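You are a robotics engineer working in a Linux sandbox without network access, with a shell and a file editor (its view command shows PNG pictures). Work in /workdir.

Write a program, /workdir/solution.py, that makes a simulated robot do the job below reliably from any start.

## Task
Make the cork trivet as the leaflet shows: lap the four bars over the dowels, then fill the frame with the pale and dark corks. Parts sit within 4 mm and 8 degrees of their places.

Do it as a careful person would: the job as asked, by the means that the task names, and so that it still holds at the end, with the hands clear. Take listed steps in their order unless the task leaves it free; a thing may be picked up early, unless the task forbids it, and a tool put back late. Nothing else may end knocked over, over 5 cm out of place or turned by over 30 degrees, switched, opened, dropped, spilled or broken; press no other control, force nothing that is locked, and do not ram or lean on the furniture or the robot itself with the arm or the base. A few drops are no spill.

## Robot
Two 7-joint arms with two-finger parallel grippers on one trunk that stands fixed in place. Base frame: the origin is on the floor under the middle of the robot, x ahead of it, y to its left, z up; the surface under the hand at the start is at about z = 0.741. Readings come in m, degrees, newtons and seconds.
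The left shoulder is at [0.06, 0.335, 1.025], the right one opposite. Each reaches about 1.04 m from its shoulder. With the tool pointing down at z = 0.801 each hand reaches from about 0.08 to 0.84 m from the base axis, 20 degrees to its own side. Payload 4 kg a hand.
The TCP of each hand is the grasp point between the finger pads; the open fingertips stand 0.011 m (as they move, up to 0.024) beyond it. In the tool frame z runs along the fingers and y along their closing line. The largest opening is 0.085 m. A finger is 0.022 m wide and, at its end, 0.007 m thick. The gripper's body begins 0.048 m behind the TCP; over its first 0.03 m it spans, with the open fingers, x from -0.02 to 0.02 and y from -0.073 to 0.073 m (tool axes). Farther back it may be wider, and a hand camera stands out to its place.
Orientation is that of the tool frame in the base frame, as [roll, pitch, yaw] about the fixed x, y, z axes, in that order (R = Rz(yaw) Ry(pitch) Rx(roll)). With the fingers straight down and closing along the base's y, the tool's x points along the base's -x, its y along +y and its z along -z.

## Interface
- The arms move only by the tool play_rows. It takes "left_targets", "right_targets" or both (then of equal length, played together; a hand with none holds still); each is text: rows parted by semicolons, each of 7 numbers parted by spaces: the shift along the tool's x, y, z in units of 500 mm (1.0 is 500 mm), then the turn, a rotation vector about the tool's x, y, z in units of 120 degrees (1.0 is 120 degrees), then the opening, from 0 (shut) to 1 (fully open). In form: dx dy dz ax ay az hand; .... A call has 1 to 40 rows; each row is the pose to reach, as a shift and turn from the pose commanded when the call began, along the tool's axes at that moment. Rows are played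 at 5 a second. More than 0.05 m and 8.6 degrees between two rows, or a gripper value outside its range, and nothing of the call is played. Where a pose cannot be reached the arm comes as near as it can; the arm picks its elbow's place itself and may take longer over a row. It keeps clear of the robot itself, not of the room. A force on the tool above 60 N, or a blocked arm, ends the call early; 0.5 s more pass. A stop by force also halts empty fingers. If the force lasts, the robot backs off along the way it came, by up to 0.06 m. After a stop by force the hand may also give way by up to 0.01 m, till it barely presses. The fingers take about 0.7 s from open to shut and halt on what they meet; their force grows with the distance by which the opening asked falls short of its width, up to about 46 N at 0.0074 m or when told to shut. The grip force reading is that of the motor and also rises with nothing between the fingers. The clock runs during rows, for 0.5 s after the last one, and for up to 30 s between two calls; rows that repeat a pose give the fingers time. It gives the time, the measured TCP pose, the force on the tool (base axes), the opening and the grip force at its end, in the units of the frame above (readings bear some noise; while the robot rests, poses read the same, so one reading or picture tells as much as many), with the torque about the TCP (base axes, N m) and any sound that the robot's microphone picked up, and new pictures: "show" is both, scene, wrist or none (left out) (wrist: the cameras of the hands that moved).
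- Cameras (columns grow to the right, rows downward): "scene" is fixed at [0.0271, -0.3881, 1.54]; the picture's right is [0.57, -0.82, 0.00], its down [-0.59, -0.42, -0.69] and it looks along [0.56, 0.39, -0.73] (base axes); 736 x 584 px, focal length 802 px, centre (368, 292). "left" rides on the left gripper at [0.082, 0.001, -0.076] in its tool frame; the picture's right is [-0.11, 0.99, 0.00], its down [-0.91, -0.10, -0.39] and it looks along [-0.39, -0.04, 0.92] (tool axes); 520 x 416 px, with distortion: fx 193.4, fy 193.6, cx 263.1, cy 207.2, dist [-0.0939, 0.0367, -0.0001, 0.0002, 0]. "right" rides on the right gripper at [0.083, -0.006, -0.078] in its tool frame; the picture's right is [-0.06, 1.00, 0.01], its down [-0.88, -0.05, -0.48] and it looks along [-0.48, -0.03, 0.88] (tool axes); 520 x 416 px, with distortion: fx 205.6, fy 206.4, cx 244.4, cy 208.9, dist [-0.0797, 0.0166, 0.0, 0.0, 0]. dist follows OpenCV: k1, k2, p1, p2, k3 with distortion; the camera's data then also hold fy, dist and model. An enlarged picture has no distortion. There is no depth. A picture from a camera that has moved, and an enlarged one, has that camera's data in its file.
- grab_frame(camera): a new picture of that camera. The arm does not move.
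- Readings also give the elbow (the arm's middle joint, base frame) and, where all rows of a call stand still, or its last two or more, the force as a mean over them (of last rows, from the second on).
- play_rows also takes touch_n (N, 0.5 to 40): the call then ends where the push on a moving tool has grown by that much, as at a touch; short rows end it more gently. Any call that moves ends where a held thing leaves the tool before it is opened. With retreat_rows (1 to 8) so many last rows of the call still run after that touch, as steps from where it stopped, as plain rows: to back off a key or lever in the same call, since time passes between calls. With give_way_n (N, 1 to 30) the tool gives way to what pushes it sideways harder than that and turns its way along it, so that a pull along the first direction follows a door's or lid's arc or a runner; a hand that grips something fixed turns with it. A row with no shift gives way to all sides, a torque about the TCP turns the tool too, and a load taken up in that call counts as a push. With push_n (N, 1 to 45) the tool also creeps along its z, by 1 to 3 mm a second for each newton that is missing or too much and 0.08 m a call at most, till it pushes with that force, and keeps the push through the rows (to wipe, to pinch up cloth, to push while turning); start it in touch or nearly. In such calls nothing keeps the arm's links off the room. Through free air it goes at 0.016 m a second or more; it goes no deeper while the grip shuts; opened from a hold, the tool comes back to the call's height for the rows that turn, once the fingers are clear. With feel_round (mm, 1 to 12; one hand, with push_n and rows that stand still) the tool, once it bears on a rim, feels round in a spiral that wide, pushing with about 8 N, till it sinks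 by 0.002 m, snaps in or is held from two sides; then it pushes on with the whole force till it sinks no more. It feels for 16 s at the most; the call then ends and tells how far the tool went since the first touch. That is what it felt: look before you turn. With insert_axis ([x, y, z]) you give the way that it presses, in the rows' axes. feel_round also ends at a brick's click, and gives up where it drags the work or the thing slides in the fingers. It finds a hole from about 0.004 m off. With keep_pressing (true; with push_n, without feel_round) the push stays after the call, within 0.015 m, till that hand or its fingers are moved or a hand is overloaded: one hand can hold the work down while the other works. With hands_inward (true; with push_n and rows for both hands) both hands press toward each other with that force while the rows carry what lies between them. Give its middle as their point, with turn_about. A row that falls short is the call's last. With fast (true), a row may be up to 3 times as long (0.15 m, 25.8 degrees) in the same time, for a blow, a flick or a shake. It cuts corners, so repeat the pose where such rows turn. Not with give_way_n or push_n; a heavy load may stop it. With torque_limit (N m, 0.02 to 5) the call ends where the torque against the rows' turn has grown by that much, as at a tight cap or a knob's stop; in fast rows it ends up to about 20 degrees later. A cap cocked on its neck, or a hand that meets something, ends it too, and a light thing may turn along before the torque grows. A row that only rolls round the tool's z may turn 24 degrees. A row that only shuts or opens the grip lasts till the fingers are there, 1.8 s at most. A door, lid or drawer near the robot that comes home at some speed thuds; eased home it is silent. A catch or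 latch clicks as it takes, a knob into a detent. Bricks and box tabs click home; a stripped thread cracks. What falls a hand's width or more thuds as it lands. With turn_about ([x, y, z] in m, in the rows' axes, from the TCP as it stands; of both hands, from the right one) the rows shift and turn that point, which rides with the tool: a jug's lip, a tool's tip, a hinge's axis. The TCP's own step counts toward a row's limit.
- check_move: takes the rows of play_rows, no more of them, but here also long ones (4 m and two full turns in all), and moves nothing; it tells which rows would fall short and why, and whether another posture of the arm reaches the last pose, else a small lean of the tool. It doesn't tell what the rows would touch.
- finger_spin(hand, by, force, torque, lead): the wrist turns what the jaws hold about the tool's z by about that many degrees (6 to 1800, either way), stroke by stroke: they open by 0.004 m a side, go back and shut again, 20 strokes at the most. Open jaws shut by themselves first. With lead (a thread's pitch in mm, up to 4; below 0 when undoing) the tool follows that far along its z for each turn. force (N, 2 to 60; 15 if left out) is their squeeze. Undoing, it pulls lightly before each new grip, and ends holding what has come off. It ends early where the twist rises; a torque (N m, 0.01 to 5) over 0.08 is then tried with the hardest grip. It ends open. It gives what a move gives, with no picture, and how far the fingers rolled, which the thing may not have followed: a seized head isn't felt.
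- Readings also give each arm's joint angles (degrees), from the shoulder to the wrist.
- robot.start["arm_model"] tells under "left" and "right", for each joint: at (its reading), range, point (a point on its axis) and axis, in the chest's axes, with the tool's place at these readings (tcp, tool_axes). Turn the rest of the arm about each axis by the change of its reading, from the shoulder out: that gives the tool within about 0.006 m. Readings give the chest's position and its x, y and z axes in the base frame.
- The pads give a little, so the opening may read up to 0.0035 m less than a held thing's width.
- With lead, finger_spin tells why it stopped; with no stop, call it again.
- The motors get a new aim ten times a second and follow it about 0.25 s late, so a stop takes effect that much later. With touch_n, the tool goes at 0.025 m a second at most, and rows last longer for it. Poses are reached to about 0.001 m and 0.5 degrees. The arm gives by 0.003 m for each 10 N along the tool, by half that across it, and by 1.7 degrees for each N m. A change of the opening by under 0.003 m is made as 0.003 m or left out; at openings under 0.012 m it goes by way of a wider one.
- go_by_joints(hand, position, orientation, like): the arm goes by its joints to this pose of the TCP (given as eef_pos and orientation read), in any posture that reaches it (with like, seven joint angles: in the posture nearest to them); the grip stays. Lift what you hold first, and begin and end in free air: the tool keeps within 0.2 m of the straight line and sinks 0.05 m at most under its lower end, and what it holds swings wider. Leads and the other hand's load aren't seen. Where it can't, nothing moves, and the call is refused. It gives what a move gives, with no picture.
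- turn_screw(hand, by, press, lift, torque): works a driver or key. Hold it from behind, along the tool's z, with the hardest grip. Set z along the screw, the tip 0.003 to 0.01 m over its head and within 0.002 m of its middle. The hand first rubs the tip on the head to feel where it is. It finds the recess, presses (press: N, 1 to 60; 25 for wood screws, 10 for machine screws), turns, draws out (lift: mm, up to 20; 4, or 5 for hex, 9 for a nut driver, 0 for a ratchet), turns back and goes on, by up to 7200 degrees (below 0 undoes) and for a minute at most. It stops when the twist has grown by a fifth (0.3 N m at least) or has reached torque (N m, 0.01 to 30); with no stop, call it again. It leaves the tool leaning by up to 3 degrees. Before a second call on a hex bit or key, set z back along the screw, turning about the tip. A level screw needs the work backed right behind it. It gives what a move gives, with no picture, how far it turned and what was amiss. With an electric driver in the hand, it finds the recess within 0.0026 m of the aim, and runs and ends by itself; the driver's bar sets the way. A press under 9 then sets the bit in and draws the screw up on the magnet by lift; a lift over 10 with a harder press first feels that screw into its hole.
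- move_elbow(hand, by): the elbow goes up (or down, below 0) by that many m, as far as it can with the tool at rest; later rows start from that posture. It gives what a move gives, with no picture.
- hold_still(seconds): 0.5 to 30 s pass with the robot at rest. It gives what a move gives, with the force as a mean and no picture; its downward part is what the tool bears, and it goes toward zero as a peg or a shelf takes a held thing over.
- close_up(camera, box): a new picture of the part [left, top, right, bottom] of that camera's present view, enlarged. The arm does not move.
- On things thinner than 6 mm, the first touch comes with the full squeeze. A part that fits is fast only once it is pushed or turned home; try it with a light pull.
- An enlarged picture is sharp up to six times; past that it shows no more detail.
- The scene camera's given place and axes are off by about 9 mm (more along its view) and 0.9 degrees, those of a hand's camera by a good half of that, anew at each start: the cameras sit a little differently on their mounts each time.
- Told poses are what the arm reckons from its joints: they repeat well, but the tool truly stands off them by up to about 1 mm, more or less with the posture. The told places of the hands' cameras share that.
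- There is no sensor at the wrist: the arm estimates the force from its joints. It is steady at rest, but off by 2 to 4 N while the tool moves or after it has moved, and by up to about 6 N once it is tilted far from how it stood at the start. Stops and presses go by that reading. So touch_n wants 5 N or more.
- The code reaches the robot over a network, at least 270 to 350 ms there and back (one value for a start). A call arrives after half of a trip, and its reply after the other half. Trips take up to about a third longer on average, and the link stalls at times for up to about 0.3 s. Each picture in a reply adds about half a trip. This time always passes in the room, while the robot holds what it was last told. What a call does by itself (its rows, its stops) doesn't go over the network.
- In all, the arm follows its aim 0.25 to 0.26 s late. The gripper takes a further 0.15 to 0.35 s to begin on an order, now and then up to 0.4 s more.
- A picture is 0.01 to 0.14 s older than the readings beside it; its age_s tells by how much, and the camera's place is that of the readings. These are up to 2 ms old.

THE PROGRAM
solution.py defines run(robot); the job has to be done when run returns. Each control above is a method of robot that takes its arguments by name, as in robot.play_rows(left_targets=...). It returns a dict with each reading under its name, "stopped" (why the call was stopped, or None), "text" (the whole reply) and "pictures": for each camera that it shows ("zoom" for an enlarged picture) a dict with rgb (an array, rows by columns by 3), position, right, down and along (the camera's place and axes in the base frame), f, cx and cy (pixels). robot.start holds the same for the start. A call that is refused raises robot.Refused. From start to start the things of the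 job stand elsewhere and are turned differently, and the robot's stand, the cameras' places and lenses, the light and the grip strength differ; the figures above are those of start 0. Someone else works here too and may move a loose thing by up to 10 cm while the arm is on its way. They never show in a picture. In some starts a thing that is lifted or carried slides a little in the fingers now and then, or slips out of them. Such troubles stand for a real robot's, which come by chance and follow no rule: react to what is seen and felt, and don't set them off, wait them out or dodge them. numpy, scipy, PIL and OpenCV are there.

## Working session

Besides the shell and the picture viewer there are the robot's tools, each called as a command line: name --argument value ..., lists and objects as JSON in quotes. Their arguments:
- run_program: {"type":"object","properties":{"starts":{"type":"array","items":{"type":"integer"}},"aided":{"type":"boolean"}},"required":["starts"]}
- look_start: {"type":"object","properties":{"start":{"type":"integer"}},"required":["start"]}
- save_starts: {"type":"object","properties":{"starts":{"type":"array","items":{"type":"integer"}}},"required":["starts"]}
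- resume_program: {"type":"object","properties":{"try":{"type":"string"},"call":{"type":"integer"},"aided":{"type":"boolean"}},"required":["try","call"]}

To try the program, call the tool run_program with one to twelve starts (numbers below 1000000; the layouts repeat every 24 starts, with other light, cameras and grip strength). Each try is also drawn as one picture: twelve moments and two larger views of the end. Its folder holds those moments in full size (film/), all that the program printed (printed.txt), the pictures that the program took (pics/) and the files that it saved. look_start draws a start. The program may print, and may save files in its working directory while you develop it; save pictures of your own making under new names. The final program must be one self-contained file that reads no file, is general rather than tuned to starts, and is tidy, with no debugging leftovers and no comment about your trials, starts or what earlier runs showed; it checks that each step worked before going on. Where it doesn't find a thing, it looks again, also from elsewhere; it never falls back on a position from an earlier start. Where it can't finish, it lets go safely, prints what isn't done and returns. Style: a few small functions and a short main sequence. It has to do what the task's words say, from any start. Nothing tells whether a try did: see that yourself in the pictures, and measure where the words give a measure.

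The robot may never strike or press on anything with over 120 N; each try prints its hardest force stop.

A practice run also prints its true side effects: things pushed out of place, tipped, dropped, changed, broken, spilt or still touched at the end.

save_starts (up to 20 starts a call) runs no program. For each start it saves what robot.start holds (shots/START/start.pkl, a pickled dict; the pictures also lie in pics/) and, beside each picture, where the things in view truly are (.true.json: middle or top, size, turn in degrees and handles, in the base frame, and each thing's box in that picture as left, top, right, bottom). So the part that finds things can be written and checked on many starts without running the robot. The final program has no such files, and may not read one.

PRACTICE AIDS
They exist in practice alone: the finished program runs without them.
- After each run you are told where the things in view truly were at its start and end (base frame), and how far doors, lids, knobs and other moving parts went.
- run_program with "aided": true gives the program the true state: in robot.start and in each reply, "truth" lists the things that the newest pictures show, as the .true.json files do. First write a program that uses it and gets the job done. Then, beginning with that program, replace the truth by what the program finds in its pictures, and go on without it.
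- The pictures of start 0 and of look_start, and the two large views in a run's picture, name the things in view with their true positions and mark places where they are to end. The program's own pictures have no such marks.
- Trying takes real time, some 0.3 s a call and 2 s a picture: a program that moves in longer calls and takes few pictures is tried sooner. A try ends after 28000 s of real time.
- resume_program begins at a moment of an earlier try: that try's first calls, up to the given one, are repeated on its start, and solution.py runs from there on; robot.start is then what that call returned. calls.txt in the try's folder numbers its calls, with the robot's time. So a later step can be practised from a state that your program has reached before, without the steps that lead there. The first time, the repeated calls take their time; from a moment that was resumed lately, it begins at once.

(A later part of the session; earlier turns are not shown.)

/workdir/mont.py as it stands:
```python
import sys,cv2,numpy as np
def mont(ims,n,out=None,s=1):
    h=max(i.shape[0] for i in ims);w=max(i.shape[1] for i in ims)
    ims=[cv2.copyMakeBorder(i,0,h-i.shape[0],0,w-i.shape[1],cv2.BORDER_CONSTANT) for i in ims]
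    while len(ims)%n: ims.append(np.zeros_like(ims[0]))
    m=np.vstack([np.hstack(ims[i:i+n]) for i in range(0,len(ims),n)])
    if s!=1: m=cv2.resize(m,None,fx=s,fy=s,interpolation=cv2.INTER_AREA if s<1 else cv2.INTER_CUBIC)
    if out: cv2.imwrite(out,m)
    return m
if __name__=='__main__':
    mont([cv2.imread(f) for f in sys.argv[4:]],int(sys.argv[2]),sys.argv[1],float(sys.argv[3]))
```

View /workdir/tmp/m1.png

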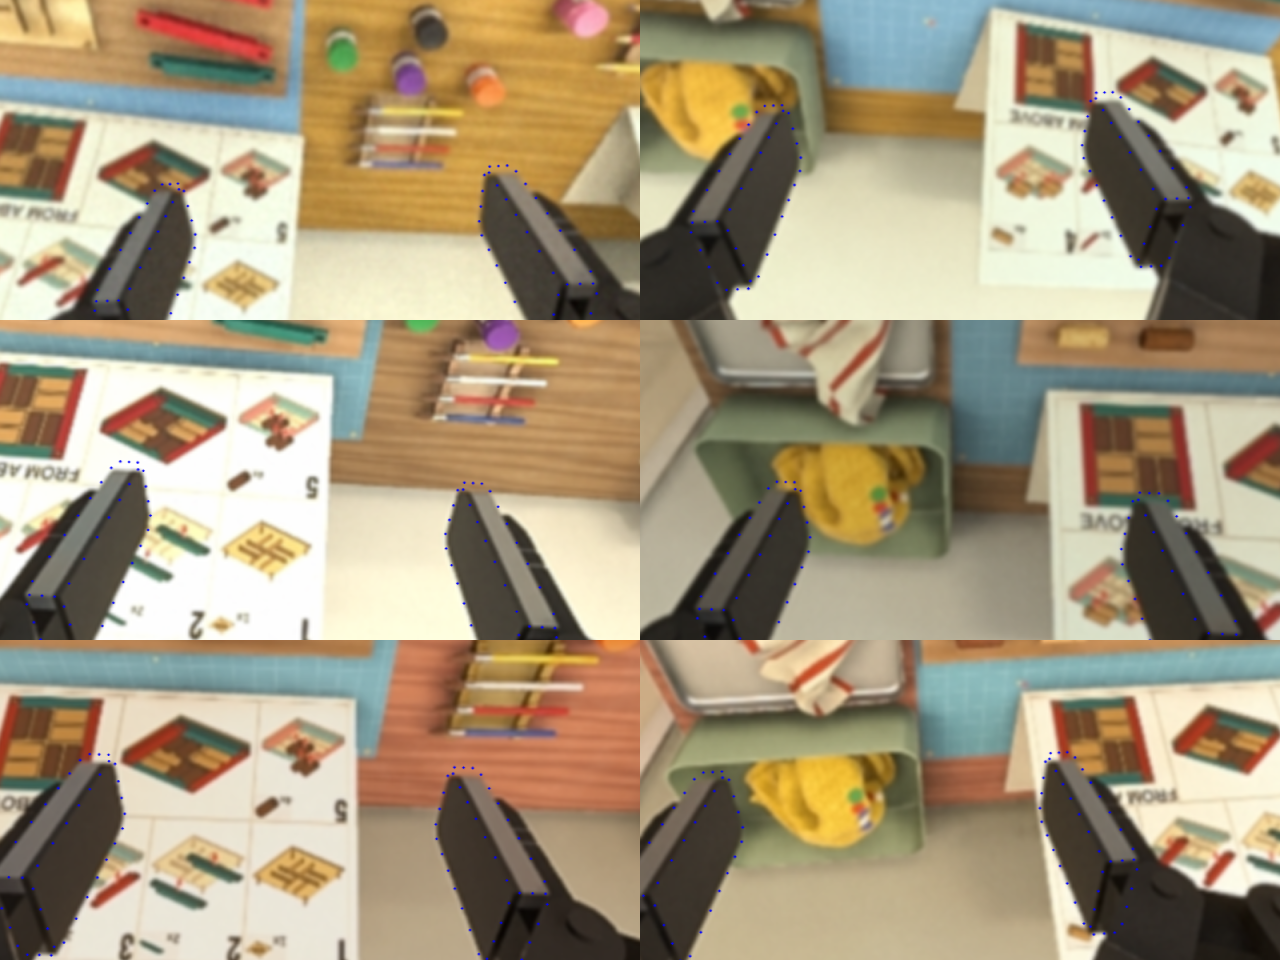

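```bash
cd /workdir && ls -la . src runs && cat src/a_shapes.py
```

```text
.:
total 64
drwxr-xr-x  8 agent agent 4096 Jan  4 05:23 .
drwxr-xr-x 22 root  root  4096 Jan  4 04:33 ..
-rw-r--r--  1 agent agent 4155 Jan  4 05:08 geo.py
-rw-r--r--  1 agent agent  828 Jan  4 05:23 lib.py
-rw-r--r--  1 agent agent  610 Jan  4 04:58 mont.py
drwxr-xr-x  2 agent agent 4096 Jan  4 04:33 pics
-rw-r--r--  1 agent agent 2637 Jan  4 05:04 proto.py
drwxr-xr-x 18 agent agent 4096 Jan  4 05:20 runs
drwxr-xr-x 14 agent agent 4096 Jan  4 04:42 shots
-rw-r--r--  1 agent agent 3884 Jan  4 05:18 solution.py
drwxr-xr-x  2 agent agent 4096 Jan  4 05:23 src
drwxr-xr-x  3 agent agent 4096 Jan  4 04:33 start0
-rw-r--r--  1 agent agent 1385 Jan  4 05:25 t_cal.py
drwxr-xr-x  2 agent agent 4096 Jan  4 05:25 tmp

runs:
total 72
drwxr-xr-x 18 agent agent 4096 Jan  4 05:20 .
drwxr-xr-x  8 agent agent 4096 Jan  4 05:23 ..
drwxr-xr-x  3 agent agent 4096 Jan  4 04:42 002_start1
drwxr-xr-x  4 agent agent 4096 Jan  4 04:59 003_start0
drwxr-xr-x  4 agent agent 4096 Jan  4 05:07 004_start0
drwxr-xr-x  4 agent agent 4096 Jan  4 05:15 005_start0
drwxr-xr-x  4 agent agent 4096 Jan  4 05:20 006_start24
drwxr-xr-x  4 agent agent 4096 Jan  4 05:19 006_start25
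drwxr-xr-x  4 agent agent 4096 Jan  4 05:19 006_start26
drwxr-xr-x  4 agent agent 4096 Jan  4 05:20 006_start27
drwxr-xr-x  4 agent agent 4096 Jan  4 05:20 006_start28
drwxr-xr-x  4 agent agent 4096 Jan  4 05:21 006_start29
drwxr-xr-x  4 agent agent 4096 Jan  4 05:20 006_start30
drwxr-xr-x  4 agent agent 4096 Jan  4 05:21 006_start31
drwxr-xr-x  4 agent agent 4096 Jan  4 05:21 006_start32
drwxr-xr-x  4 agent agent 4096 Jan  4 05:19 006_start33
drwxr-xr-x  4 agent agent 4096 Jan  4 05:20 006_start34
drwxr-xr-x  4 agent agent 4096 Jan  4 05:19 006_start35

src:
total 28
drwxr-xr-x 2 agent agent 4096 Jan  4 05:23 .
drwxr-xr-x 8 agent agent 4096 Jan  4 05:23 ..
-rw-r--r-- 1 agent agent 6899 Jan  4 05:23 a_shapes.py
-rw-r--r-- 1 agent agent 8897 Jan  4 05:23 b_vision.py
import itertools

import cv2
import numpy as np
from scipy.spatial.transform import Rotation

MM = 0.001
DEG = np.pi / 180

# The kit's measures at its middle size. Its true size is measured at each start.
SIDE, PLATE = 133.0 * MM, 5.0 * MM
BAR, LAP, HOLE = 16.0 * MM, 16.3 * MM, 4.0 * MM
RIB, RIB_TOP, RIB_END = 2.8 * MM, 9.2 * MM, 50.3 * MM
DOWEL, DOWEL_TOP = 2.8 * MM, 17.0 * MM
CORK, CORK_LENGTH = 22.2 * MM, 46.3 * MM
BARS, CORKS = ("teal", "red"), ("pale", "dark")


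# ---------------------------------------------------------------- poses and shapes

def frame(shift=(0, 0, 0), turn=(0, 0, 0)):
    """A 4 x 4 pose from a shift and a rotation vector."""
    pose = np.eye(4)
    pose[:3, :3] = cv2.Rodrigues(np.array(turn, float))[0]
    pose[:3, 3] = shift
    return pose


def spin(axis, angle):
    return frame(turn=np.eye(3)["xyz".index(axis)] * angle)


def apply(pose, points):
    return np.asarray(points) @ pose[:3, :3].T + pose[:3, 3]


def inverse(pose):
    return np.linalg.inv(pose)


def turn_of(pose):
    return Rotation.from_matrix(pose[:3, :3]).as_rotvec()


def yaw_of(pose):
    return np.arctan2(pose[1, 0], pose[0, 0])


def length(vectors):
    return np.linalg.norm(vectors, axis=-1)


class Shape:
    """Boxes (low corner, high corner), rods (middle, axis, radius, half length)
    and the rims of holes (middle, radius)."""

    def __init__(self, boxes=(), rods=(), holes=(), size=1.0):
        self.boxes = np.reshape(boxes, (-1, 2, 3)) * size
        self.rods = [(np.array(at) * size, np.roll(np.eye(3), -axis, 0), r * size, half * size)
                     for at, axis, r, half in rods]
        self.holes = [(np.array(at) * size, r * size) for at, r in holes]
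        axes, middles, halves = [], [], []
        for low, high in self.boxes:
            pick = [0, 1, 2, 2, 2, 2, 2]
            axes.append(np.eye(3)[pick])
            middles.append((low + high)[pick] / 2)
            halves.append((high - low)[pick] / 2)
        for at, (along, u, v), r, half in self.rods:
            axes.append([along] + [u * np.cos(a) + v * np.sin(a) for a in np.arange(6) * 30 * DEG])
            middles.append(axes[-1] @ at)
            halves.append([half] + [0.97 * r] * 6)
        self.axes, self.middles, self.halves = map(np.array, (axes, middles, halves))
        self.creases = self._creases()

    def _across(self, points):
        return np.tensordot(points, self.axes, (-1, -1)) - self.middles

    def gap(self, points):
        """About how far each point lies outside the shape."""
        return (np.abs(self._across(points)) - self.halves).max(-1).min(-1)

    def hides(self, points, eye, margin=-0.03 * MM):
        start = self._across(points)
        way = self._across(eye) - start + 1e-12
        half = np.sign(way) * (self.halves + margin)
        enter, leave = ((-half - start) / way).max(-1), ((half - start) / way).min(-1)
        return ((enter < leave) & (leave > 0) & (enter < 1)).any(-1)

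    def _creases(self):
        """Points on the sharp outer edges, each with its edge's direction."""
        found = []
        for (low, high), axis in itertools.product(self.boxes, range(3)):
            along, u, v = np.roll(np.eye(3), -axis, 0)
            half = (high - low) / 2
            count = int(np.clip(half[axis] / (2.5 * MM), 3, 20)) if half[axis] > 2 * MM else 1
            steps = ((np.arange(count) + 0.5) * 2 / count - 1)[:, None] * along
            for a, b in itertools.product((u, -u), (v, -v)):
                points = (low + high) / 2 + (steps + a + b) * half
                free = (self.gap(points + (a - b) * MM / 2) > 0) & (self.gap(points + (b - a) * MM / 2) > 0)
                found += [(p, along) for p in points[free]]
        rims = [(at, np.eye(3)[0], np.eye(3)[1], r, 12) for at, r in self.holes]
        rims += [(at + end * (half - 0.35 * MM) * along, u, v, r - 0.35 * MM, 28)
                 for at, (along, u, v), r, half in self.rods if r > 5 * MM for end in (-1, 1)]
        for at, u, v, r, count in rims:
            for a in np.arange(count) * 2 * np.pi / count:
                found.append((at + r * (u * np.cos(a) + v * np.sin(a)), v * np.cos(a) - u * np.sin(a)))
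        return np.array(found).reshape(-1, 2, 3)

    def edges(self, eye):
        """The edge points that an eye sees, and their directions."""
        found = [self.creases]
        for at, (along, u, v), r, half in self.rods:
            a, b = (eye - at) @ u, (eye - at) @ v
            steps = np.linspace(-0.85, 0.85, 14 if r > 5 * MM else 3)[:, None] * half * along
            for side in (-1, 1):
                angle = np.arctan2(b, a) + side * np.arccos(min(1, r / np.hypot(a, b)))
                points = at + steps + r * (u * np.cos(angle) + v * np.sin(angle))
                found.append(np.stack([points, np.tile(along, (len(points), 1))], 1))
        points, directions = np.concatenate(found).transpose(1, 0, 2)
        seen = ~self.hides(points, eye, -0.5 * MM if not len(self.boxes) else -0.03 * MM)
        return points[seen], directions[seen]


def kit_shapes(size):
    """The base (origin on its plate), the bars (along x) and the corks (along y)."""
    s, w, t, hole = SIDE / 2, BAR / 2, RIB / 2, (SIDE - BAR) / 2
    mid = (t + s - BAR) / 2
    boxes = [((-s, -s, -PLATE), (s, s, 0)),
             ((-RIB_END, -t, 0), (RIB_END, t, RIB_TOP)), ((-t, -RIB_END, 0), (t, RIB_END, RIB_TOP))]
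    for quarter in range(4):
        corners = apply(spin("z", quarter * 90 * DEG), [(t, mid - t, 0), (RIB_END, mid + t, RIB_TOP)])
        boxes.append((corners.min(0), corners.max(0)))
    dowels = [((x, y, DOWEL_TOP / 2), 2, DOWEL, DOWEL_TOP / 2) for x in (-hole, hole) for y in (-hole, hole)]
    body = ((LAP - s, -w, -w), (s - LAP, w, w))
    shapes = {"base": Shape(boxes, dowels, size=size)}
    for kind, low in zip(BARS, (-w, 0)):
        laps = [((x, -w, low), (x + LAP, w, low + w)) for x in (-s, s - LAP)]
        holes = [((x, 0, z), HOLE) for x in (-hole, hole) for z in (low, low + w)]
        shapes[kind] = Shape([body] + laps, holes=holes, size=size)
    for kind in CORKS:
        shapes[kind] = Shape(rods=[((0, 0, 0), 1, CORK / 2, CORK_LENGTH / 2)], size=size)
    return shapes


def finger_reach(opening):
    """How far the fingertips stand beyond the TCP; they swing on 57.5 mm links."""
    return np.sqrt(0.0575 ** 2 - (opening / 2 - 0.0055) ** 2) - 0.033


def gripper_shape(opening):
    tip, y = finger_reach(opening), opening / 2
    boxes = [((-0.02, -0.075, -0.14), (0.02, 0.075, -0.045))]
    for x, inner, outer, front, back in ((0.011, y, y + 0.0075, tip, tip - 0.04),
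                                         (0.011, y, y + 0.016, tip - 0.017, tip - 0.04),
                                         (0.018, y, y + 0.03, tip - 0.036, -0.05)):
        boxes += [((-x, inner, back), (x, outer, front)), ((-x, -outer, back), (x, -inner, front))]
    return Shape(boxes)
```

```bash
cd /workdir && cat src/b_vision.py && cat lib.py && cat proto.py
```

```text
# ---------------------------------------------------------------- measuring in pictures

class View:
    """An enlarged (so undistorted) picture with its camera's pose."""

    def __init__(self, picture, mount_error=np.eye(4)):
        self.told = camera_pose(picture)
        self.pose = self.told @ mount_error
        self.f = picture["f"]
        self.centre = np.array([picture["cx"], picture["cy"]]) - 0.5
        self.image = cv2.GaussianBlur(picture["rgb"].astype(np.float32), (0, 0), 0.7)
        self.blockers = []

    @property
    def eye(self):
        return self.pose[:3, 3]

    def project(self, points, pose=None):
        pose = self.pose if pose is None else pose
        local = (points - pose[:3, 3]) @ pose[:3, :3]
        return local[..., :2] / np.maximum(local[..., 2:], 0.01) * self.f + self.centre

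    def shows(self, points, blockers=()):
        pixels = self.project(points)
        seen = ((pixels > 4) & (pixels < np.array(self.image.shape[1::-1]) - 5)).all(-1)
        for shape, pose in [*self.blockers, *blockers]:
            back = inverse(pose)
            seen &= ~shape.hides(apply(back, points), apply(back, self.eye), 0.4 * MM)
        return seen

    def from_above(self, middle, span, step):
        """The level plane through middle as a map, with the place of each of its pixels."""
        axes = [np.arange(-int(s / step), int(s / step) + 1) * step for s in np.broadcast_to(span, 2)]
        x, y = np.meshgrid(*axes, indexing="ij")
        places = np.stack([x, y, 0 * x], -1) + middle
        blur = step * self.f / length(self.eye - middle) / 2.5
        return sample(cv2.GaussianBlur(self.image, (0, 0), blur), self.project(places)), places


def camera_pose(picture):
    pose = frame(picture["position"])
    axes = np.array([picture["right"], picture["down"], picture["along"]]).T
    pose[:3, :3] = Rotation.from_matrix(axes).as_matrix()
    return pose


def sample(image, pixels):
    return cv2.remap(image, pixels.astype(np.float32), None, cv2.INTER_LINEAR, borderMode=cv2.BORDER_REPLICATE)


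def match_edges(view, shape, pose, reach, blockers=()):
    """Pairs the shape's visible edge points with picture edges within about reach.
    Gives the points, the pixels found, the edges' normals and the edges' strengths."""
    points, directions = shape.edges(apply(inverse(pose), view.eye))
    seen = view.shows(apply(pose, points), blockers)
    points, directions = points[seen], directions[seen]
    if len(points) < 8:
        return np.zeros((0, 3)), np.zeros((0, 2)), np.zeros((0, 2)), np.zeros(0)
    pixels = view.project(apply(pose, points))
    along = view.project(apply(pose, points + MM * directions)) - pixels
    along /= length(along)[:, None] + 1e-9
    normals = along[:, ::-1] * (1, -1)
    width = max(1.2, reach * view.f / length(view.eye - pose[:3, 3]))
    steps = np.arange(-int(5 * width) - 3, int(5 * width) + 4) / 2
    line = pixels[:, None] + steps[:, None] * normals[:, None]
    profile = np.mean([sample(view.image, line + k * along[:, None]) for k in (-2, -1, 0, 1, 2)], 0)
    slope = length(profile[:, 2:] - profile[:, :-2])
    before, here, after = slope[:, :-2], slope[:, 1:-1], slope[:, 2:]
    strength = here ** 2 / (here ** 2 + 6.0 ** 2) * ((here >= before) & (here > after))
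    best = np.argmax(strength * here ** 0.3 * np.exp(-0.5 * (steps[2:-2] / width) ** 2), 1)
    before, here, after, strength = (a[np.arange(len(best)), best] for a in (before, here, after, strength))
    offset = steps[2:-2][best] + np.clip((after - before) / (4 * (2 * here - before - after) + 1e-6), -0.25, 0.25)
    return points, pixels + offset[:, None] * normals, normals, strength


def solve(misses, weights, x, doubt, tolerance):
    """Robust least squares for x, which is expected within doubt of zero."""
    for _ in range(4):
        miss = misses(x)
        slopes = np.array([misses(x + 1e-5 * e) - miss for e in np.eye(len(x))]).T * (doubt / 1e-5)
        weighted = slopes.T * (weights / (1 + (miss / tolerance) ** 2) ** 2 / (1 + tolerance) ** 2)
        x = x - doubt * np.linalg.solve(weighted @ slopes + np.eye(len(x)), weighted @ miss + x / doubt)
    return x


def fit(view, shape, guess, doubt, blockers=(), reaches=(2.5, 1.5, 1, 0.6, 0.6)):
    """Moves the shape onto the picture's edges. doubt: how far (mm, degrees) it may be off
    along and about its own axes. Gives its pose and the share of its edges that were found."""
    doubt = np.maximum(doubt, 1e-3) * np.repeat([MM, DEG], 3)
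    pixel = length(view.eye - guess[:3, 3]) / view.f
    x = np.zeros(6)
    for reach in reaches:
        pose = guess @ frame(x[:3], x[3:])
        points, found, normals, strength = match_edges(view, shape, pose, reach * MM, blockers)

        def misses(x):
            return ((view.project(apply(guess @ frame(x[:3], x[3:]), points)) - found) * normals).sum(1)

        tolerance = max(1.0, 1.2 * reach * MM / pixel)
        x = solve(misses, strength, x, doubt, tolerance)
    hits = strength * np.exp(-0.5 * (misses(x) / max(0.9, 0.45 * MM / pixel)) ** 2)
    return guess @ frame(x[:3], x[3:]), hits.sum() / max(len(hits), 25)


def edge_field(top):
    """A map's edges by direction (of the doubled angle), each about as strong as any other."""
    gx, gy = (cv2.Sobel(top, -1, a, 1 - a) / 8 for a in (0, 1))
    power = (gx ** 2 + gy ** 2).sum(-1) + 5.0 ** 2
    field = np.dstack([(gx ** 2 - gy ** 2).sum(-1) / power, 2 * (gx * gy).sum(-1) / power])
    return cv2.GaussianBlur(field, (0, 0), 0.8)


def peaks(scores, places, count, apart):
    """The best (score, layer, place) of a stack of score maps, no two nearer than apart."""
    best, layers, found = np.max(scores, 0), np.argmax(scores, 0), []
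    for _ in range(count):
        at = np.unravel_index(best.argmax(), best.shape)
        found.append((best[at], layers[at], places[at]))
        best[length(places - places[at]) < apart] = -9
    return found


def search(view, shape, guess, span, yaws, zooms=(1,), step=1.5 * MM, count=1, blockers=()):
    """Slides and turns the shape over the level plane through guess; gives the best poses.
    A zoom stands for a shape that is nearer or larger than thought."""
    middle = guess[:3, 3]
    radius = 1.45 * (np.abs(shape.middles) + shape.halves).max() * max(zooms) + 10 * MM
    top, places = view.from_above(middle, np.add(span, radius), step)
    field, half, scores, tried = edge_field(top), int(radius / step), [], []
    for yaw in yaws:
        pose = frame(middle) @ spin("z", yaw) @ frame(-middle) @ guess
        points, directions = shape.edges(apply(inverse(pose), view.eye))
        seen = view.shows(apply(pose, points), blockers) if blockers else slice(None)
        rays = [apply(pose, p[seen]) - view.eye for p in (points, points + MM * directions)]
        flat, ahead = (view.eye - middle + ray * (middle - view.eye)[2] / ray[:, 2:] for ray in rays)
        angle = 2 * np.arctan2((ahead - flat)[:, 1], (ahead - flat)[:, 0])
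        for zoom in zooms:
            kernel = np.zeros((2 * half + 1, 2 * half + 1, 2), np.float32)
            cells = np.clip(np.round(flat[:, :2] * zoom / step).astype(int) + half, 0, 2 * half)
            np.add.at(kernel, tuple(cells.T), -np.c_[np.cos(angle), np.sin(angle)] / max(len(angle), 25))
            scores.append(cv2.matchTemplate(field, kernel, cv2.TM_CCORR))
            tried.append((pose, zoom))
    found = []
    for _, layer, place in peaks(scores, places[half:-half, half:-half], count, radius / 3):
        pose, zoom = tried[layer]
        found.append(frame(view.eye + (place - view.eye) / zoom - middle) @ pose)
    return found


def calibrate(views, guesses):
    """From views of the base: the error of the camera's mount, the base's pose, the kit's size
    and the share of edges found in the worst view."""
    shape, first = kit_shapes(1.0)["base"], guesses[0]
    doubt = np.r_[[8 * MM] * 3, [1 * DEG] * 3, [30 * MM] * 3, 5 * DEG, 0.08]

    def unpack(x):
        return frame(x[:3], x[3:6]), first @ frame(x[6:9], (0, 0, x[9])), 1 + x[10]

    def misses(x):
        mount, base, size = unpack(x)
        return [((view.project(apply(base, points * size), view.told @ mount) - found) * normals).sum(1)
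                for view, (points, found, normals, _) in zip(views, pairs)]

    x = np.zeros(11)
    for tolerance in (200, 20, 4, 2, 1.5, 1.5):
        pairs = [match_edges(view, shape, pose, 0.7 * MM) for view, pose in zip(views, guesses)]
        x = solve(lambda x: np.concatenate(misses(x)), np.concatenate([p[3] for p in pairs]), x, doubt, tolerance)
        mount, base, size = unpack(x)
        if tolerance < 10:
            guesses = [view.pose @ inverse(view.told @ mount) @ base @ np.diag([size, size, size, 1]) for view in views]
    worst = min(np.sum(p[3] * (np.abs(m) < 2)) / max(len(m), 25) for p, m in zip(pairs, misses(x)))
    return mount, base, size, worst
import glob,pickle,time
exec(''.join(open(f).read() for f in sorted(glob.glob('/workdir/src/[ab]_*.py'))))
from mont import mont
np.set_printoptions(suppress=True,precision=2,linewidth=170)
def draw(view,items,k=2,blockers=()):
    im=cv2.resize(np.clip(view.image,0,255).astype('u1')[...,::-1],None,fx=k,fy=k,interpolation=cv2.INTER_CUBIC)
    for i,(shape,pose) in enumerate(items):
        p,_=shape.edges(apply(inverse(pose),view.eye));p=apply(pose,p);p=p[view.shows(p,blockers)]
        for u in view.project(p): cv2.circle(im,tuple((((u+.5)*k-.5)*16).astype(int)),16,[(255,0,0),(0,255,0),(255,0,255),(0,0,0)][i%4],-1,cv2.LINE_AA,4)
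    return im
def tool_of(e):
    T=np.eye(4);T[:3,:3]=e['R'];T[:3,3]=e['p'];return T
def truth_base(S):
    return [t for e in S for t in (e['truth'] or []) if t['name']=='trivet base'][0]
import numpy as np, pickle
from scipy.spatial.transform import Rotation as Rot
LOG=[]
def down(yaw,pitch=0,roll=0):
    return Rot.from_euler('ZYX',[yaw,180+pitch,roll],degrees=True)
def tip(w): return 0.011+np.sqrt(0.0575**2-(0.037-(0.085-w)/2)**2)-0.044
class Arm:
    def __init__(s,robot,h):
        s.robot,s.h,s.r,s.g=robot,h,robot.start,0.085
    @property
    def p(s): return np.array(s.r[s.h+'_eef_pos'])
    @property
    def R(s): return Rot.from_euler('xyz',s.r[s.h+'_orientation'],degrees=True)
    def move(s,p=None,R=None,g=None,step=0.03,hold=2,**k):
        p=s.p if p is None else np.array(p); R=s.R if R is None else R
        if g is not None: s.g=g
        d=s.R.inv().apply(p-s.p); w=(s.R.inv()*R).as_rotvec(degrees=True)
        n=min(int(max(np.linalg.norm(d)/step,np.linalg.norm(w)/7))+1,40-hold)
        t=';'.join(' '.join('%.6f'%v for v in [*(d*i/n/0.5),*(w*i/n/120),s.g/0.085]) for i in list(range(1,n+1))+[n]*hold)
        s.r=r=s.robot.play_rows(**{s.h+'_targets':t},**k)
        print(s.h,'t',r['time_s'],'err',np.round((s.p-p)*1000,1),np.round((s.R*R.inv()).as_rotvec(degrees=True),1),'F',r[s.h+'_wrist_force'],'w',r[s.h+'_width'],r[s.h+'_grip_force'],'q',r[s.h+'_joint angles'],r['stopped'])
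        extra=[l for l in r['text'].split('\n') if not l.startswith(('left','right','chest','time_s'))]
        if extra: print('   ',extra)
        return r
    def go(s,p,R,g=None):
        s.move(p,R,g); s.move(p,R)
    def shot(s,tag,box=(0,0,520,416),cam=None):
        z=s.robot.close_up(camera=cam or s.h,box=list(box))
        LOG.append(dict(tag=tag,hand=cam or s.h,pic=z['pictures']['zoom'],p=s.p,R=s.R.as_matrix(),w=s.r[s.h+'_width'],truth=z.get('truth')))
        return z
    def aim(s,tag,pts,cam=None):
        c=s.robot.grab_frame(camera=cam or s.h)['pictures'][cam or s.h] if cam else None
        if c is None:
            m=s.robot.start['pictures'][s.h]; R0=Rot.from_euler('xyz',s.robot.start[s.h+'_orientation'],degrees=True); p0=np.array(s.robot.start[s.h+'_eef_pos'])
            D=s.R*R0.inv(); c=dict(m,position=s.p+D.apply(m['position']-p0),**{k:D.apply(m[k]) for k in('right','down','along')})
        q=(np.array(pts)-c['position'])@np.array([c['right'],c['down'],c['along']]).T
        uv=q[:,:2]/q[:,2:]*c['f']+[c['cx'],c['cy']]
        H,W=c['rgb'].shape[:2]
        lo=np.clip(uv.min(0)-8,0,[W-20,H-20]);hi=np.clip(uv.max(0)+8,20,[W,H])
        return s.shot(tag,[int(v) for v in(*lo,*hi)],cam)
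def sq(c,r,h=0.015): return [c+np.array([a,b,z]) for a in(-r,r) for b in(-r,r) for z in(-h,h)]
def run(robot):
    try: main(robot)
    finally: pickle.dump(LOG,open('log.pkl','wb'))
```

```bash
cd /workdir && cat t_cal.py && cat solution.py | tail -80 && cat mont.py
```

```text
from lib import *
import sys
sh=kit_shapes(1)['base'];CAL={}
def fingers(w):
    t=finger_reach(w);y=w/2
    return Shape([((-0.011,y,t-0.0375),(0.011,y+0.007,t)),((-0.011,-y-0.007,t-0.0375),(0.011,-y,t))])
ims=[];F=[]
for s in range(24,36):
    S=pickle.load(open(f'runs/006_start{s}/log.pkl','rb'));B=truth_base(S);b=np.array(B['centre']);b[2]=B['foot_top_z'][0]+PLATE*B['size'][0]/SIDE
    for h,k0,sv in(('left',2,0),('right',7,1)):
        V=[View(e['pic']) for e in S[k0:k0+5]+[S[sv]]];G=[];sup=[]
        for v in V:
            g0=frame((*b[:2],0.752))@spin('z',(B['yaw']+90)*DEG)
            c=search(v,sh,g0,0.04,np.arange(-3,4,1.5)*DEG,np.arange(0.82,1.2,0.025),count=2)
            q,u=max((fit(v,sh,q,(3,3,8,0,0,2)) for q in c),key=lambda a:a[1]);G.append(q);sup.append(u)
        m,base,size,worst=calibrate(V,G)
        CAL[s,h]=(m,base,size)
        v=View(S[sv]['pic'],m);T=tool_of(S[sv]);fs=fingers(0.085)
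        f,u=fit(v,fs,T,(3,3,3,0,0,0),reaches=(1.5,1,.6,.6));d=(inverse(T)@f)[:3,3]*1e3;F.append(d)
        if len(ims)<6: ims.append(draw(v,[(fs,f)],3)[560:960,400:1200])
        print(s,h[0],'sup %.2f'%min(sup),'err',(base[:3,3]-b)*1e3,'yaw %.1f'%(yaw_of(base)/DEG-90-B['yaw']),'L %.1f/%d'%(size*SIDE*1e3,B['size'][0]*1e3),'w %.2f'%worst,'fing',d,'%.2f'%u)
print(np.mean(F,0),np.std(F,0))
mont(ims,2,'tmp/m1.png',0.8)
pickle.dump(CAL,open('tmp/cal.pkl','wb'))
import numpy as np, pickle
from scipy.spatial.transform import Rotation as Rot
LOG=[]
def down(yaw,pitch=0,roll=0):
    return Rot.from_euler('ZYX',[yaw,180+pitch,roll],degrees=True)
def tip(w): return 0.011+np.sqrt(0.0575**2-(0.037-(0.085-w)/2)**2)-0.044
class Arm:
    def __init__(s,robot,h):
        s.robot,s.h,s.r,s.g=robot,h,robot.start,0.085
    @property
    def p(s): return np.array(s.r[s.h+'_eef_pos'])
    @property
    def R(s): return Rot.from_euler('xyz',s.r[s.h+'_orientation'],degrees=True)
    def move(s,p=None,R=None,g=None,step=0.03,hold=2,**k):
        p=s.p if p is None else np.array(p); R=s.R if R is None else R
        if g is not None: s.g=g
        d=s.R.inv().apply(p-s.p); w=(s.R.inv()*R).as_rotvec(degrees=True)
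        n=min(int(max(np.linalg.norm(d)/step,np.linalg.norm(w)/7))+1,40-hold)
        t=';'.join(' '.join('%.6f'%v for v in [*(d*i/n/0.5),*(w*i/n/120),s.g/0.085]) for i in list(range(1,n+1))+[n]*hold)
        s.r=r=s.robot.play_rows(**{s.h+'_targets':t},**k)
        print(s.h,'t',r['time_s'],'err',np.round((s.p-p)*1000,1),np.round((s.R*R.inv()).as_rotvec(degrees=True),1),'F',r[s.h+'_wrist_force'],'w',r[s.h+'_width'],r[s.h+'_grip_force'],'q',r[s.h+'_joint angles'],r['stopped'])
        extra=[l for l in r['text'].split('\n') if not l.startswith(('left','right','chest','time_s'))]
        if extra: print('   ',extra)
        return r
    def go(s,p,R,g=None):
        s.move(p,R,g); s.move(p,R)
    def shot(s,tag,box=(0,0,520,416),cam=None):
        z=s.robot.close_up(camera=cam or s.h,box=list(box))
        LOG.append(dict(tag=tag,hand=cam or s.h,pic=z['pictures']['zoom'],p=s.p,R=s.R.as_matrix(),w=s.r[s.h+'_width'],truth=z.get('truth')))
        return z
    def aim(s,tag,pts,cam=None):
        c=s.robot.grab_frame(camera=cam or s.h)['pictures'][cam or s.h] if cam else None
        if c is None:
            m=s.robot.start['pictures'][s.h]; R0=Rot.from_euler('xyz',s.robot.start[s.h+'_orientation'],degrees=True); p0=np.array(s.robot.start[s.h+'_eef_pos'])
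            D=s.R*R0.inv(); c=dict(m,position=s.p+D.apply(m['position']-p0),**{k:D.apply(m[k]) for k in('right','down','along')})
        q=(np.array(pts)-c['position'])@np.array([c['right'],c['down'],c['along']]).T
        uv=q[:,:2]/q[:,2:]*c['f']+[c['cx'],c['cy']]
        H,W=c['rgb'].shape[:2]
        lo=np.clip(uv.min(0)-8,0,[W-20,H-20]);hi=np.clip(uv.max(0)+8,20,[W,H])
        return s.shot(tag,[int(v) for v in(*lo,*hi)],cam)
def sq(c,r,h=0.015): return [c+np.array([a,b,z]) for a in(-r,r) for b in(-r,r) for z in(-h,h)]
def run(robot):
    try: main(robot)
    finally: pickle.dump(LOG,open('log.pkl','wb'))
def main(robot):
    l,r=Arm(robot,'left'),Arm(robot,'right')
    T=robot.start['truth']
    l.move([0.58,0.25,1.07],down(0,-13),step=0.045,hold=3); r.move([0.58,-0.25,1.07],down(0,-13),step=0.045,hold=3)
    for a in(l,r): a.shot('survey',(0,0,520,416))
    B=[t for t in T if t['name']=='trivet base'][0]
    b=np.array(B['centre'])
    for a,o,s in((l,r,1),(r,l,-1)):
        o.move([0.4,-s*0.38,1.03],down(-s*40),step=0.045)
        sh=np.array([0.06,s*0.335,1.025]);u=b-sh;u[2]=0;u/=np.linalg.norm(u);v=np.array([-u[1],u[0],0])
        m=robot.start['pictures'][a.h]; R0=Rot.from_euler('xyz',robot.start[a.h+'_orientation'],degrees=True); p0=np.array(robot.start[a.h+'_eef_pos'])
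        eye=R0.inv().apply(m['position']-p0)
        for yaw,more,side in[(0,0,0),(0,15,20),(50,22,0),(95,0,-20),(95,0,15)]:
            for lean in range(-10,50):
                R=Rot.from_rotvec(-v*(lean+more)+u*side*s,degrees=True)*down(s*yaw)
                R1=Rot.from_rotvec(-v*lean+u*side*s,degrees=True)*down(s*yaw)
                f=lambda R:b-R.apply(eye+[-0.03,0,0.23])
                if np.linalg.norm(f(R1)-R1.apply([0,0,0.31])-sh)<0.71: break
            print(lean)
            a.move(f(R),R,step=0.045,hold=3); a.aim('base',sq(b,0.085,0.005))
import sys,cv2,numpy as np
def mont(ims,n,out=None,s=1):
    h=max(i.shape[0] for i in ims);w=max(i.shape[1] for i in ims)
    ims=[cv2.copyMakeBorder(i,0,h-i.shape[0],0,w-i.shape[1],cv2.BORDER_CONSTANT) for i in ims]
    while len(ims)%n: ims.append(np.zeros_like(ims[0]))
    m=np.vstack([np.hstack(ims[i:i+n]) for i in range(0,len(ims),n)])
    if s!=1: m=cv2.resize(m,None,fx=s,fy=s,interpolation=cv2.INTER_AREA if s<1 else cv2.INTER_CUBIC)
    if out: cv2.imwrite(out,m)
    return m
if __name__=='__main__':
    mont([cv2.imread(f) for f in sys.argv[4:]],int(sys.argv[2]),sys.argv[1],float(sys.argv[3]))
```

View /workdir/start0/pics/000_scene.png

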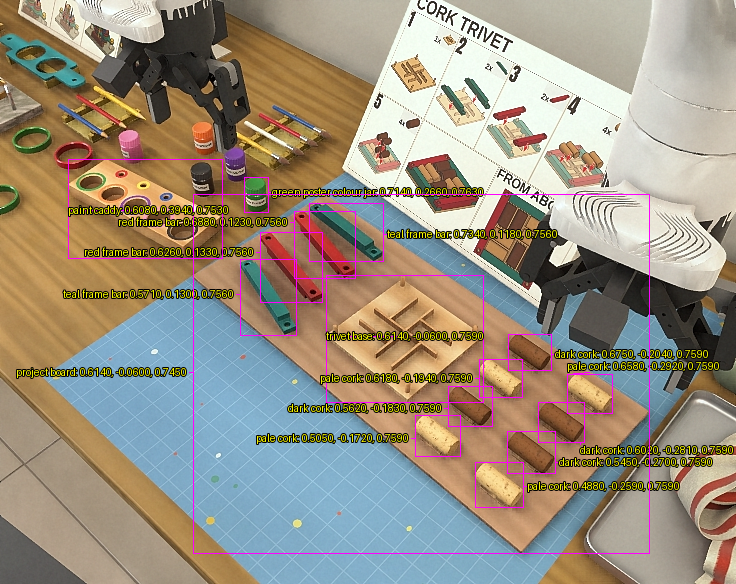

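```bash
cd /workdir && cat > t_sv.py <<'E'
from lib import *
ims=[]
for s in range(24,36):
    S=pickle.load(open(f'runs/006_start{s}/log.pkl','rb'))
    for k in (0,1): ims.append(S[k]['pic']['rgb'][...,::-1])
print(ims[0].shape)
mont(ims[:12],4,'tmp/m1.png',0.7); mont(ims[12:],4,'tmp/m2.png',0.7)
for t in S[0]['truth']: print({k:v for k,v in t.items() if k!='box'})
E
python t_sv.py
```

```text
(417, 520, 3)
{'name': 'trivet base', 'centre': [0.626, 0.128, 0.752], 'size': [0.137, 0.137, 0.023], 'yaw': -78.0, 'tilt': 0, 'foot_top_z': [0.741, 0.764]}
{'name': 'teal frame bar', 'centre': [0.49, 0.317, 0.749], 'size': [0.137, 0.017, 0.017], 'yaw': -102.0, 'tilt': 0, 'foot_top_z': [0.741, 0.758]}
{'name': 'teal frame bar', 'centre': [0.608, 0.332, 0.749], 'size': [0.137, 0.017, 0.017], 'yaw': -83.0, 'tilt': 0, 'foot_top_z': [0.741, 0.758]}
{'name': 'red frame bar', 'centre': [0.564, 0.322, 0.749], 'size': [0.137, 0.017, 0.017], 'yaw': 88.0, 'tilt': 0, 'foot_top_z': [0.741, 0.758]}
{'name': 'red frame bar', 'centre': [0.693, 0.319, 0.749], 'size': [0.137, 0.017, 0.017], 'yaw': 89.0, 'tilt': 0, 'foot_top_z': [0.741, 0.758]}
{'name': 'pale cork', 'centre': [0.565, -0.021, 0.752], 'size': [0.048, 0.023, 0.023], 'yaw': -78.0, 'tilt': 3, 'foot_top_z': [0.74, 0.764]}
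{'name': 'pale cork', 'centre': [0.643, -0.097, 0.752], 'size': [0.048, 0.023, 0.023], 'yaw': 102.0, 'tilt': 8, 'foot_top_z': [0.739, 0.765]}
{'name': 'dark cork', 'centre': [0.742, 0.016, 0.752], 'size': [0.048, 0.023, 0.023], 'yaw': -78.0, 'tilt': 3, 'foot_top_z': [0.74, 0.764]}
{'name': 'dark cork', 'centre': [0.701, -0.085, 0.752], 'size': [0.048, 0.023, 0.023], 'yaw': 102.0, 'tilt': 8, 'foot_top_z': [0.739, 0.765]}
{'name': 'pale cork', 'centre': [0.683, 0.004, 0.752], 'size': [0.048, 0.023, 0.023], 'yaw': -78.0, 'tilt': 3, 'foot_top_z': [0.74, 0.764]}
{'name': 'pale cork', 'centre': [0.76, -0.073, 0.752], 'size': [0.048, 0.023, 0.023], 'yaw': 102.0, 'tilt': 8, 'foot_top_z': [0.739, 0.765]}
{'name': 'dark cork', 'centre': [0.624, -0.009, 0.752], 'size': [0.048, 0.023, 0.023], 'yaw': -78.0, 'tilt': 3, 'foot_top_z': [0.74, 0.764]}
{'name': 'dark cork', 'centre': [0.581, -0.098, 0.752], 'size': [0.048, 0.023, 0.023], 'yaw': 104.0, 'tilt': 4, 'foot_top_z': [0.74, 0.765]}
{'name': 'towel', 'centre': [0.727, -0.285, 0.76], 'corners': [[0.634, -0.364, 0.741], [0.808, -0.312, 0.75], [0.834, -0.21, 0.741], [0.609, -0.311, 0.74]], 'top_z': 0.806, 'own_corners': [[0.609, -0.311, 0.74], [0.714, -0.335, 0.74], [0.834, -0.21, 0.741], [0.782, -0.314, 0.768]], 'lies_open': 0.19}
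{'name': 'project board', 'centre': [0.626, 0.128, 0.739], 'size': [0.575, 0.26, 0.009], 'yaw': -78.0, 'tilt': 0, 'foot_top_z': [0.735, 0.744]}
{'name': 'steel tray', 'centre': [0.708, -0.314, 0.745], 'size': [0.227, 0.307, 0.021], 'yaw': -81.0, 'tilt': 0, 'foot_top_z': [0.735, 0.756]}
```

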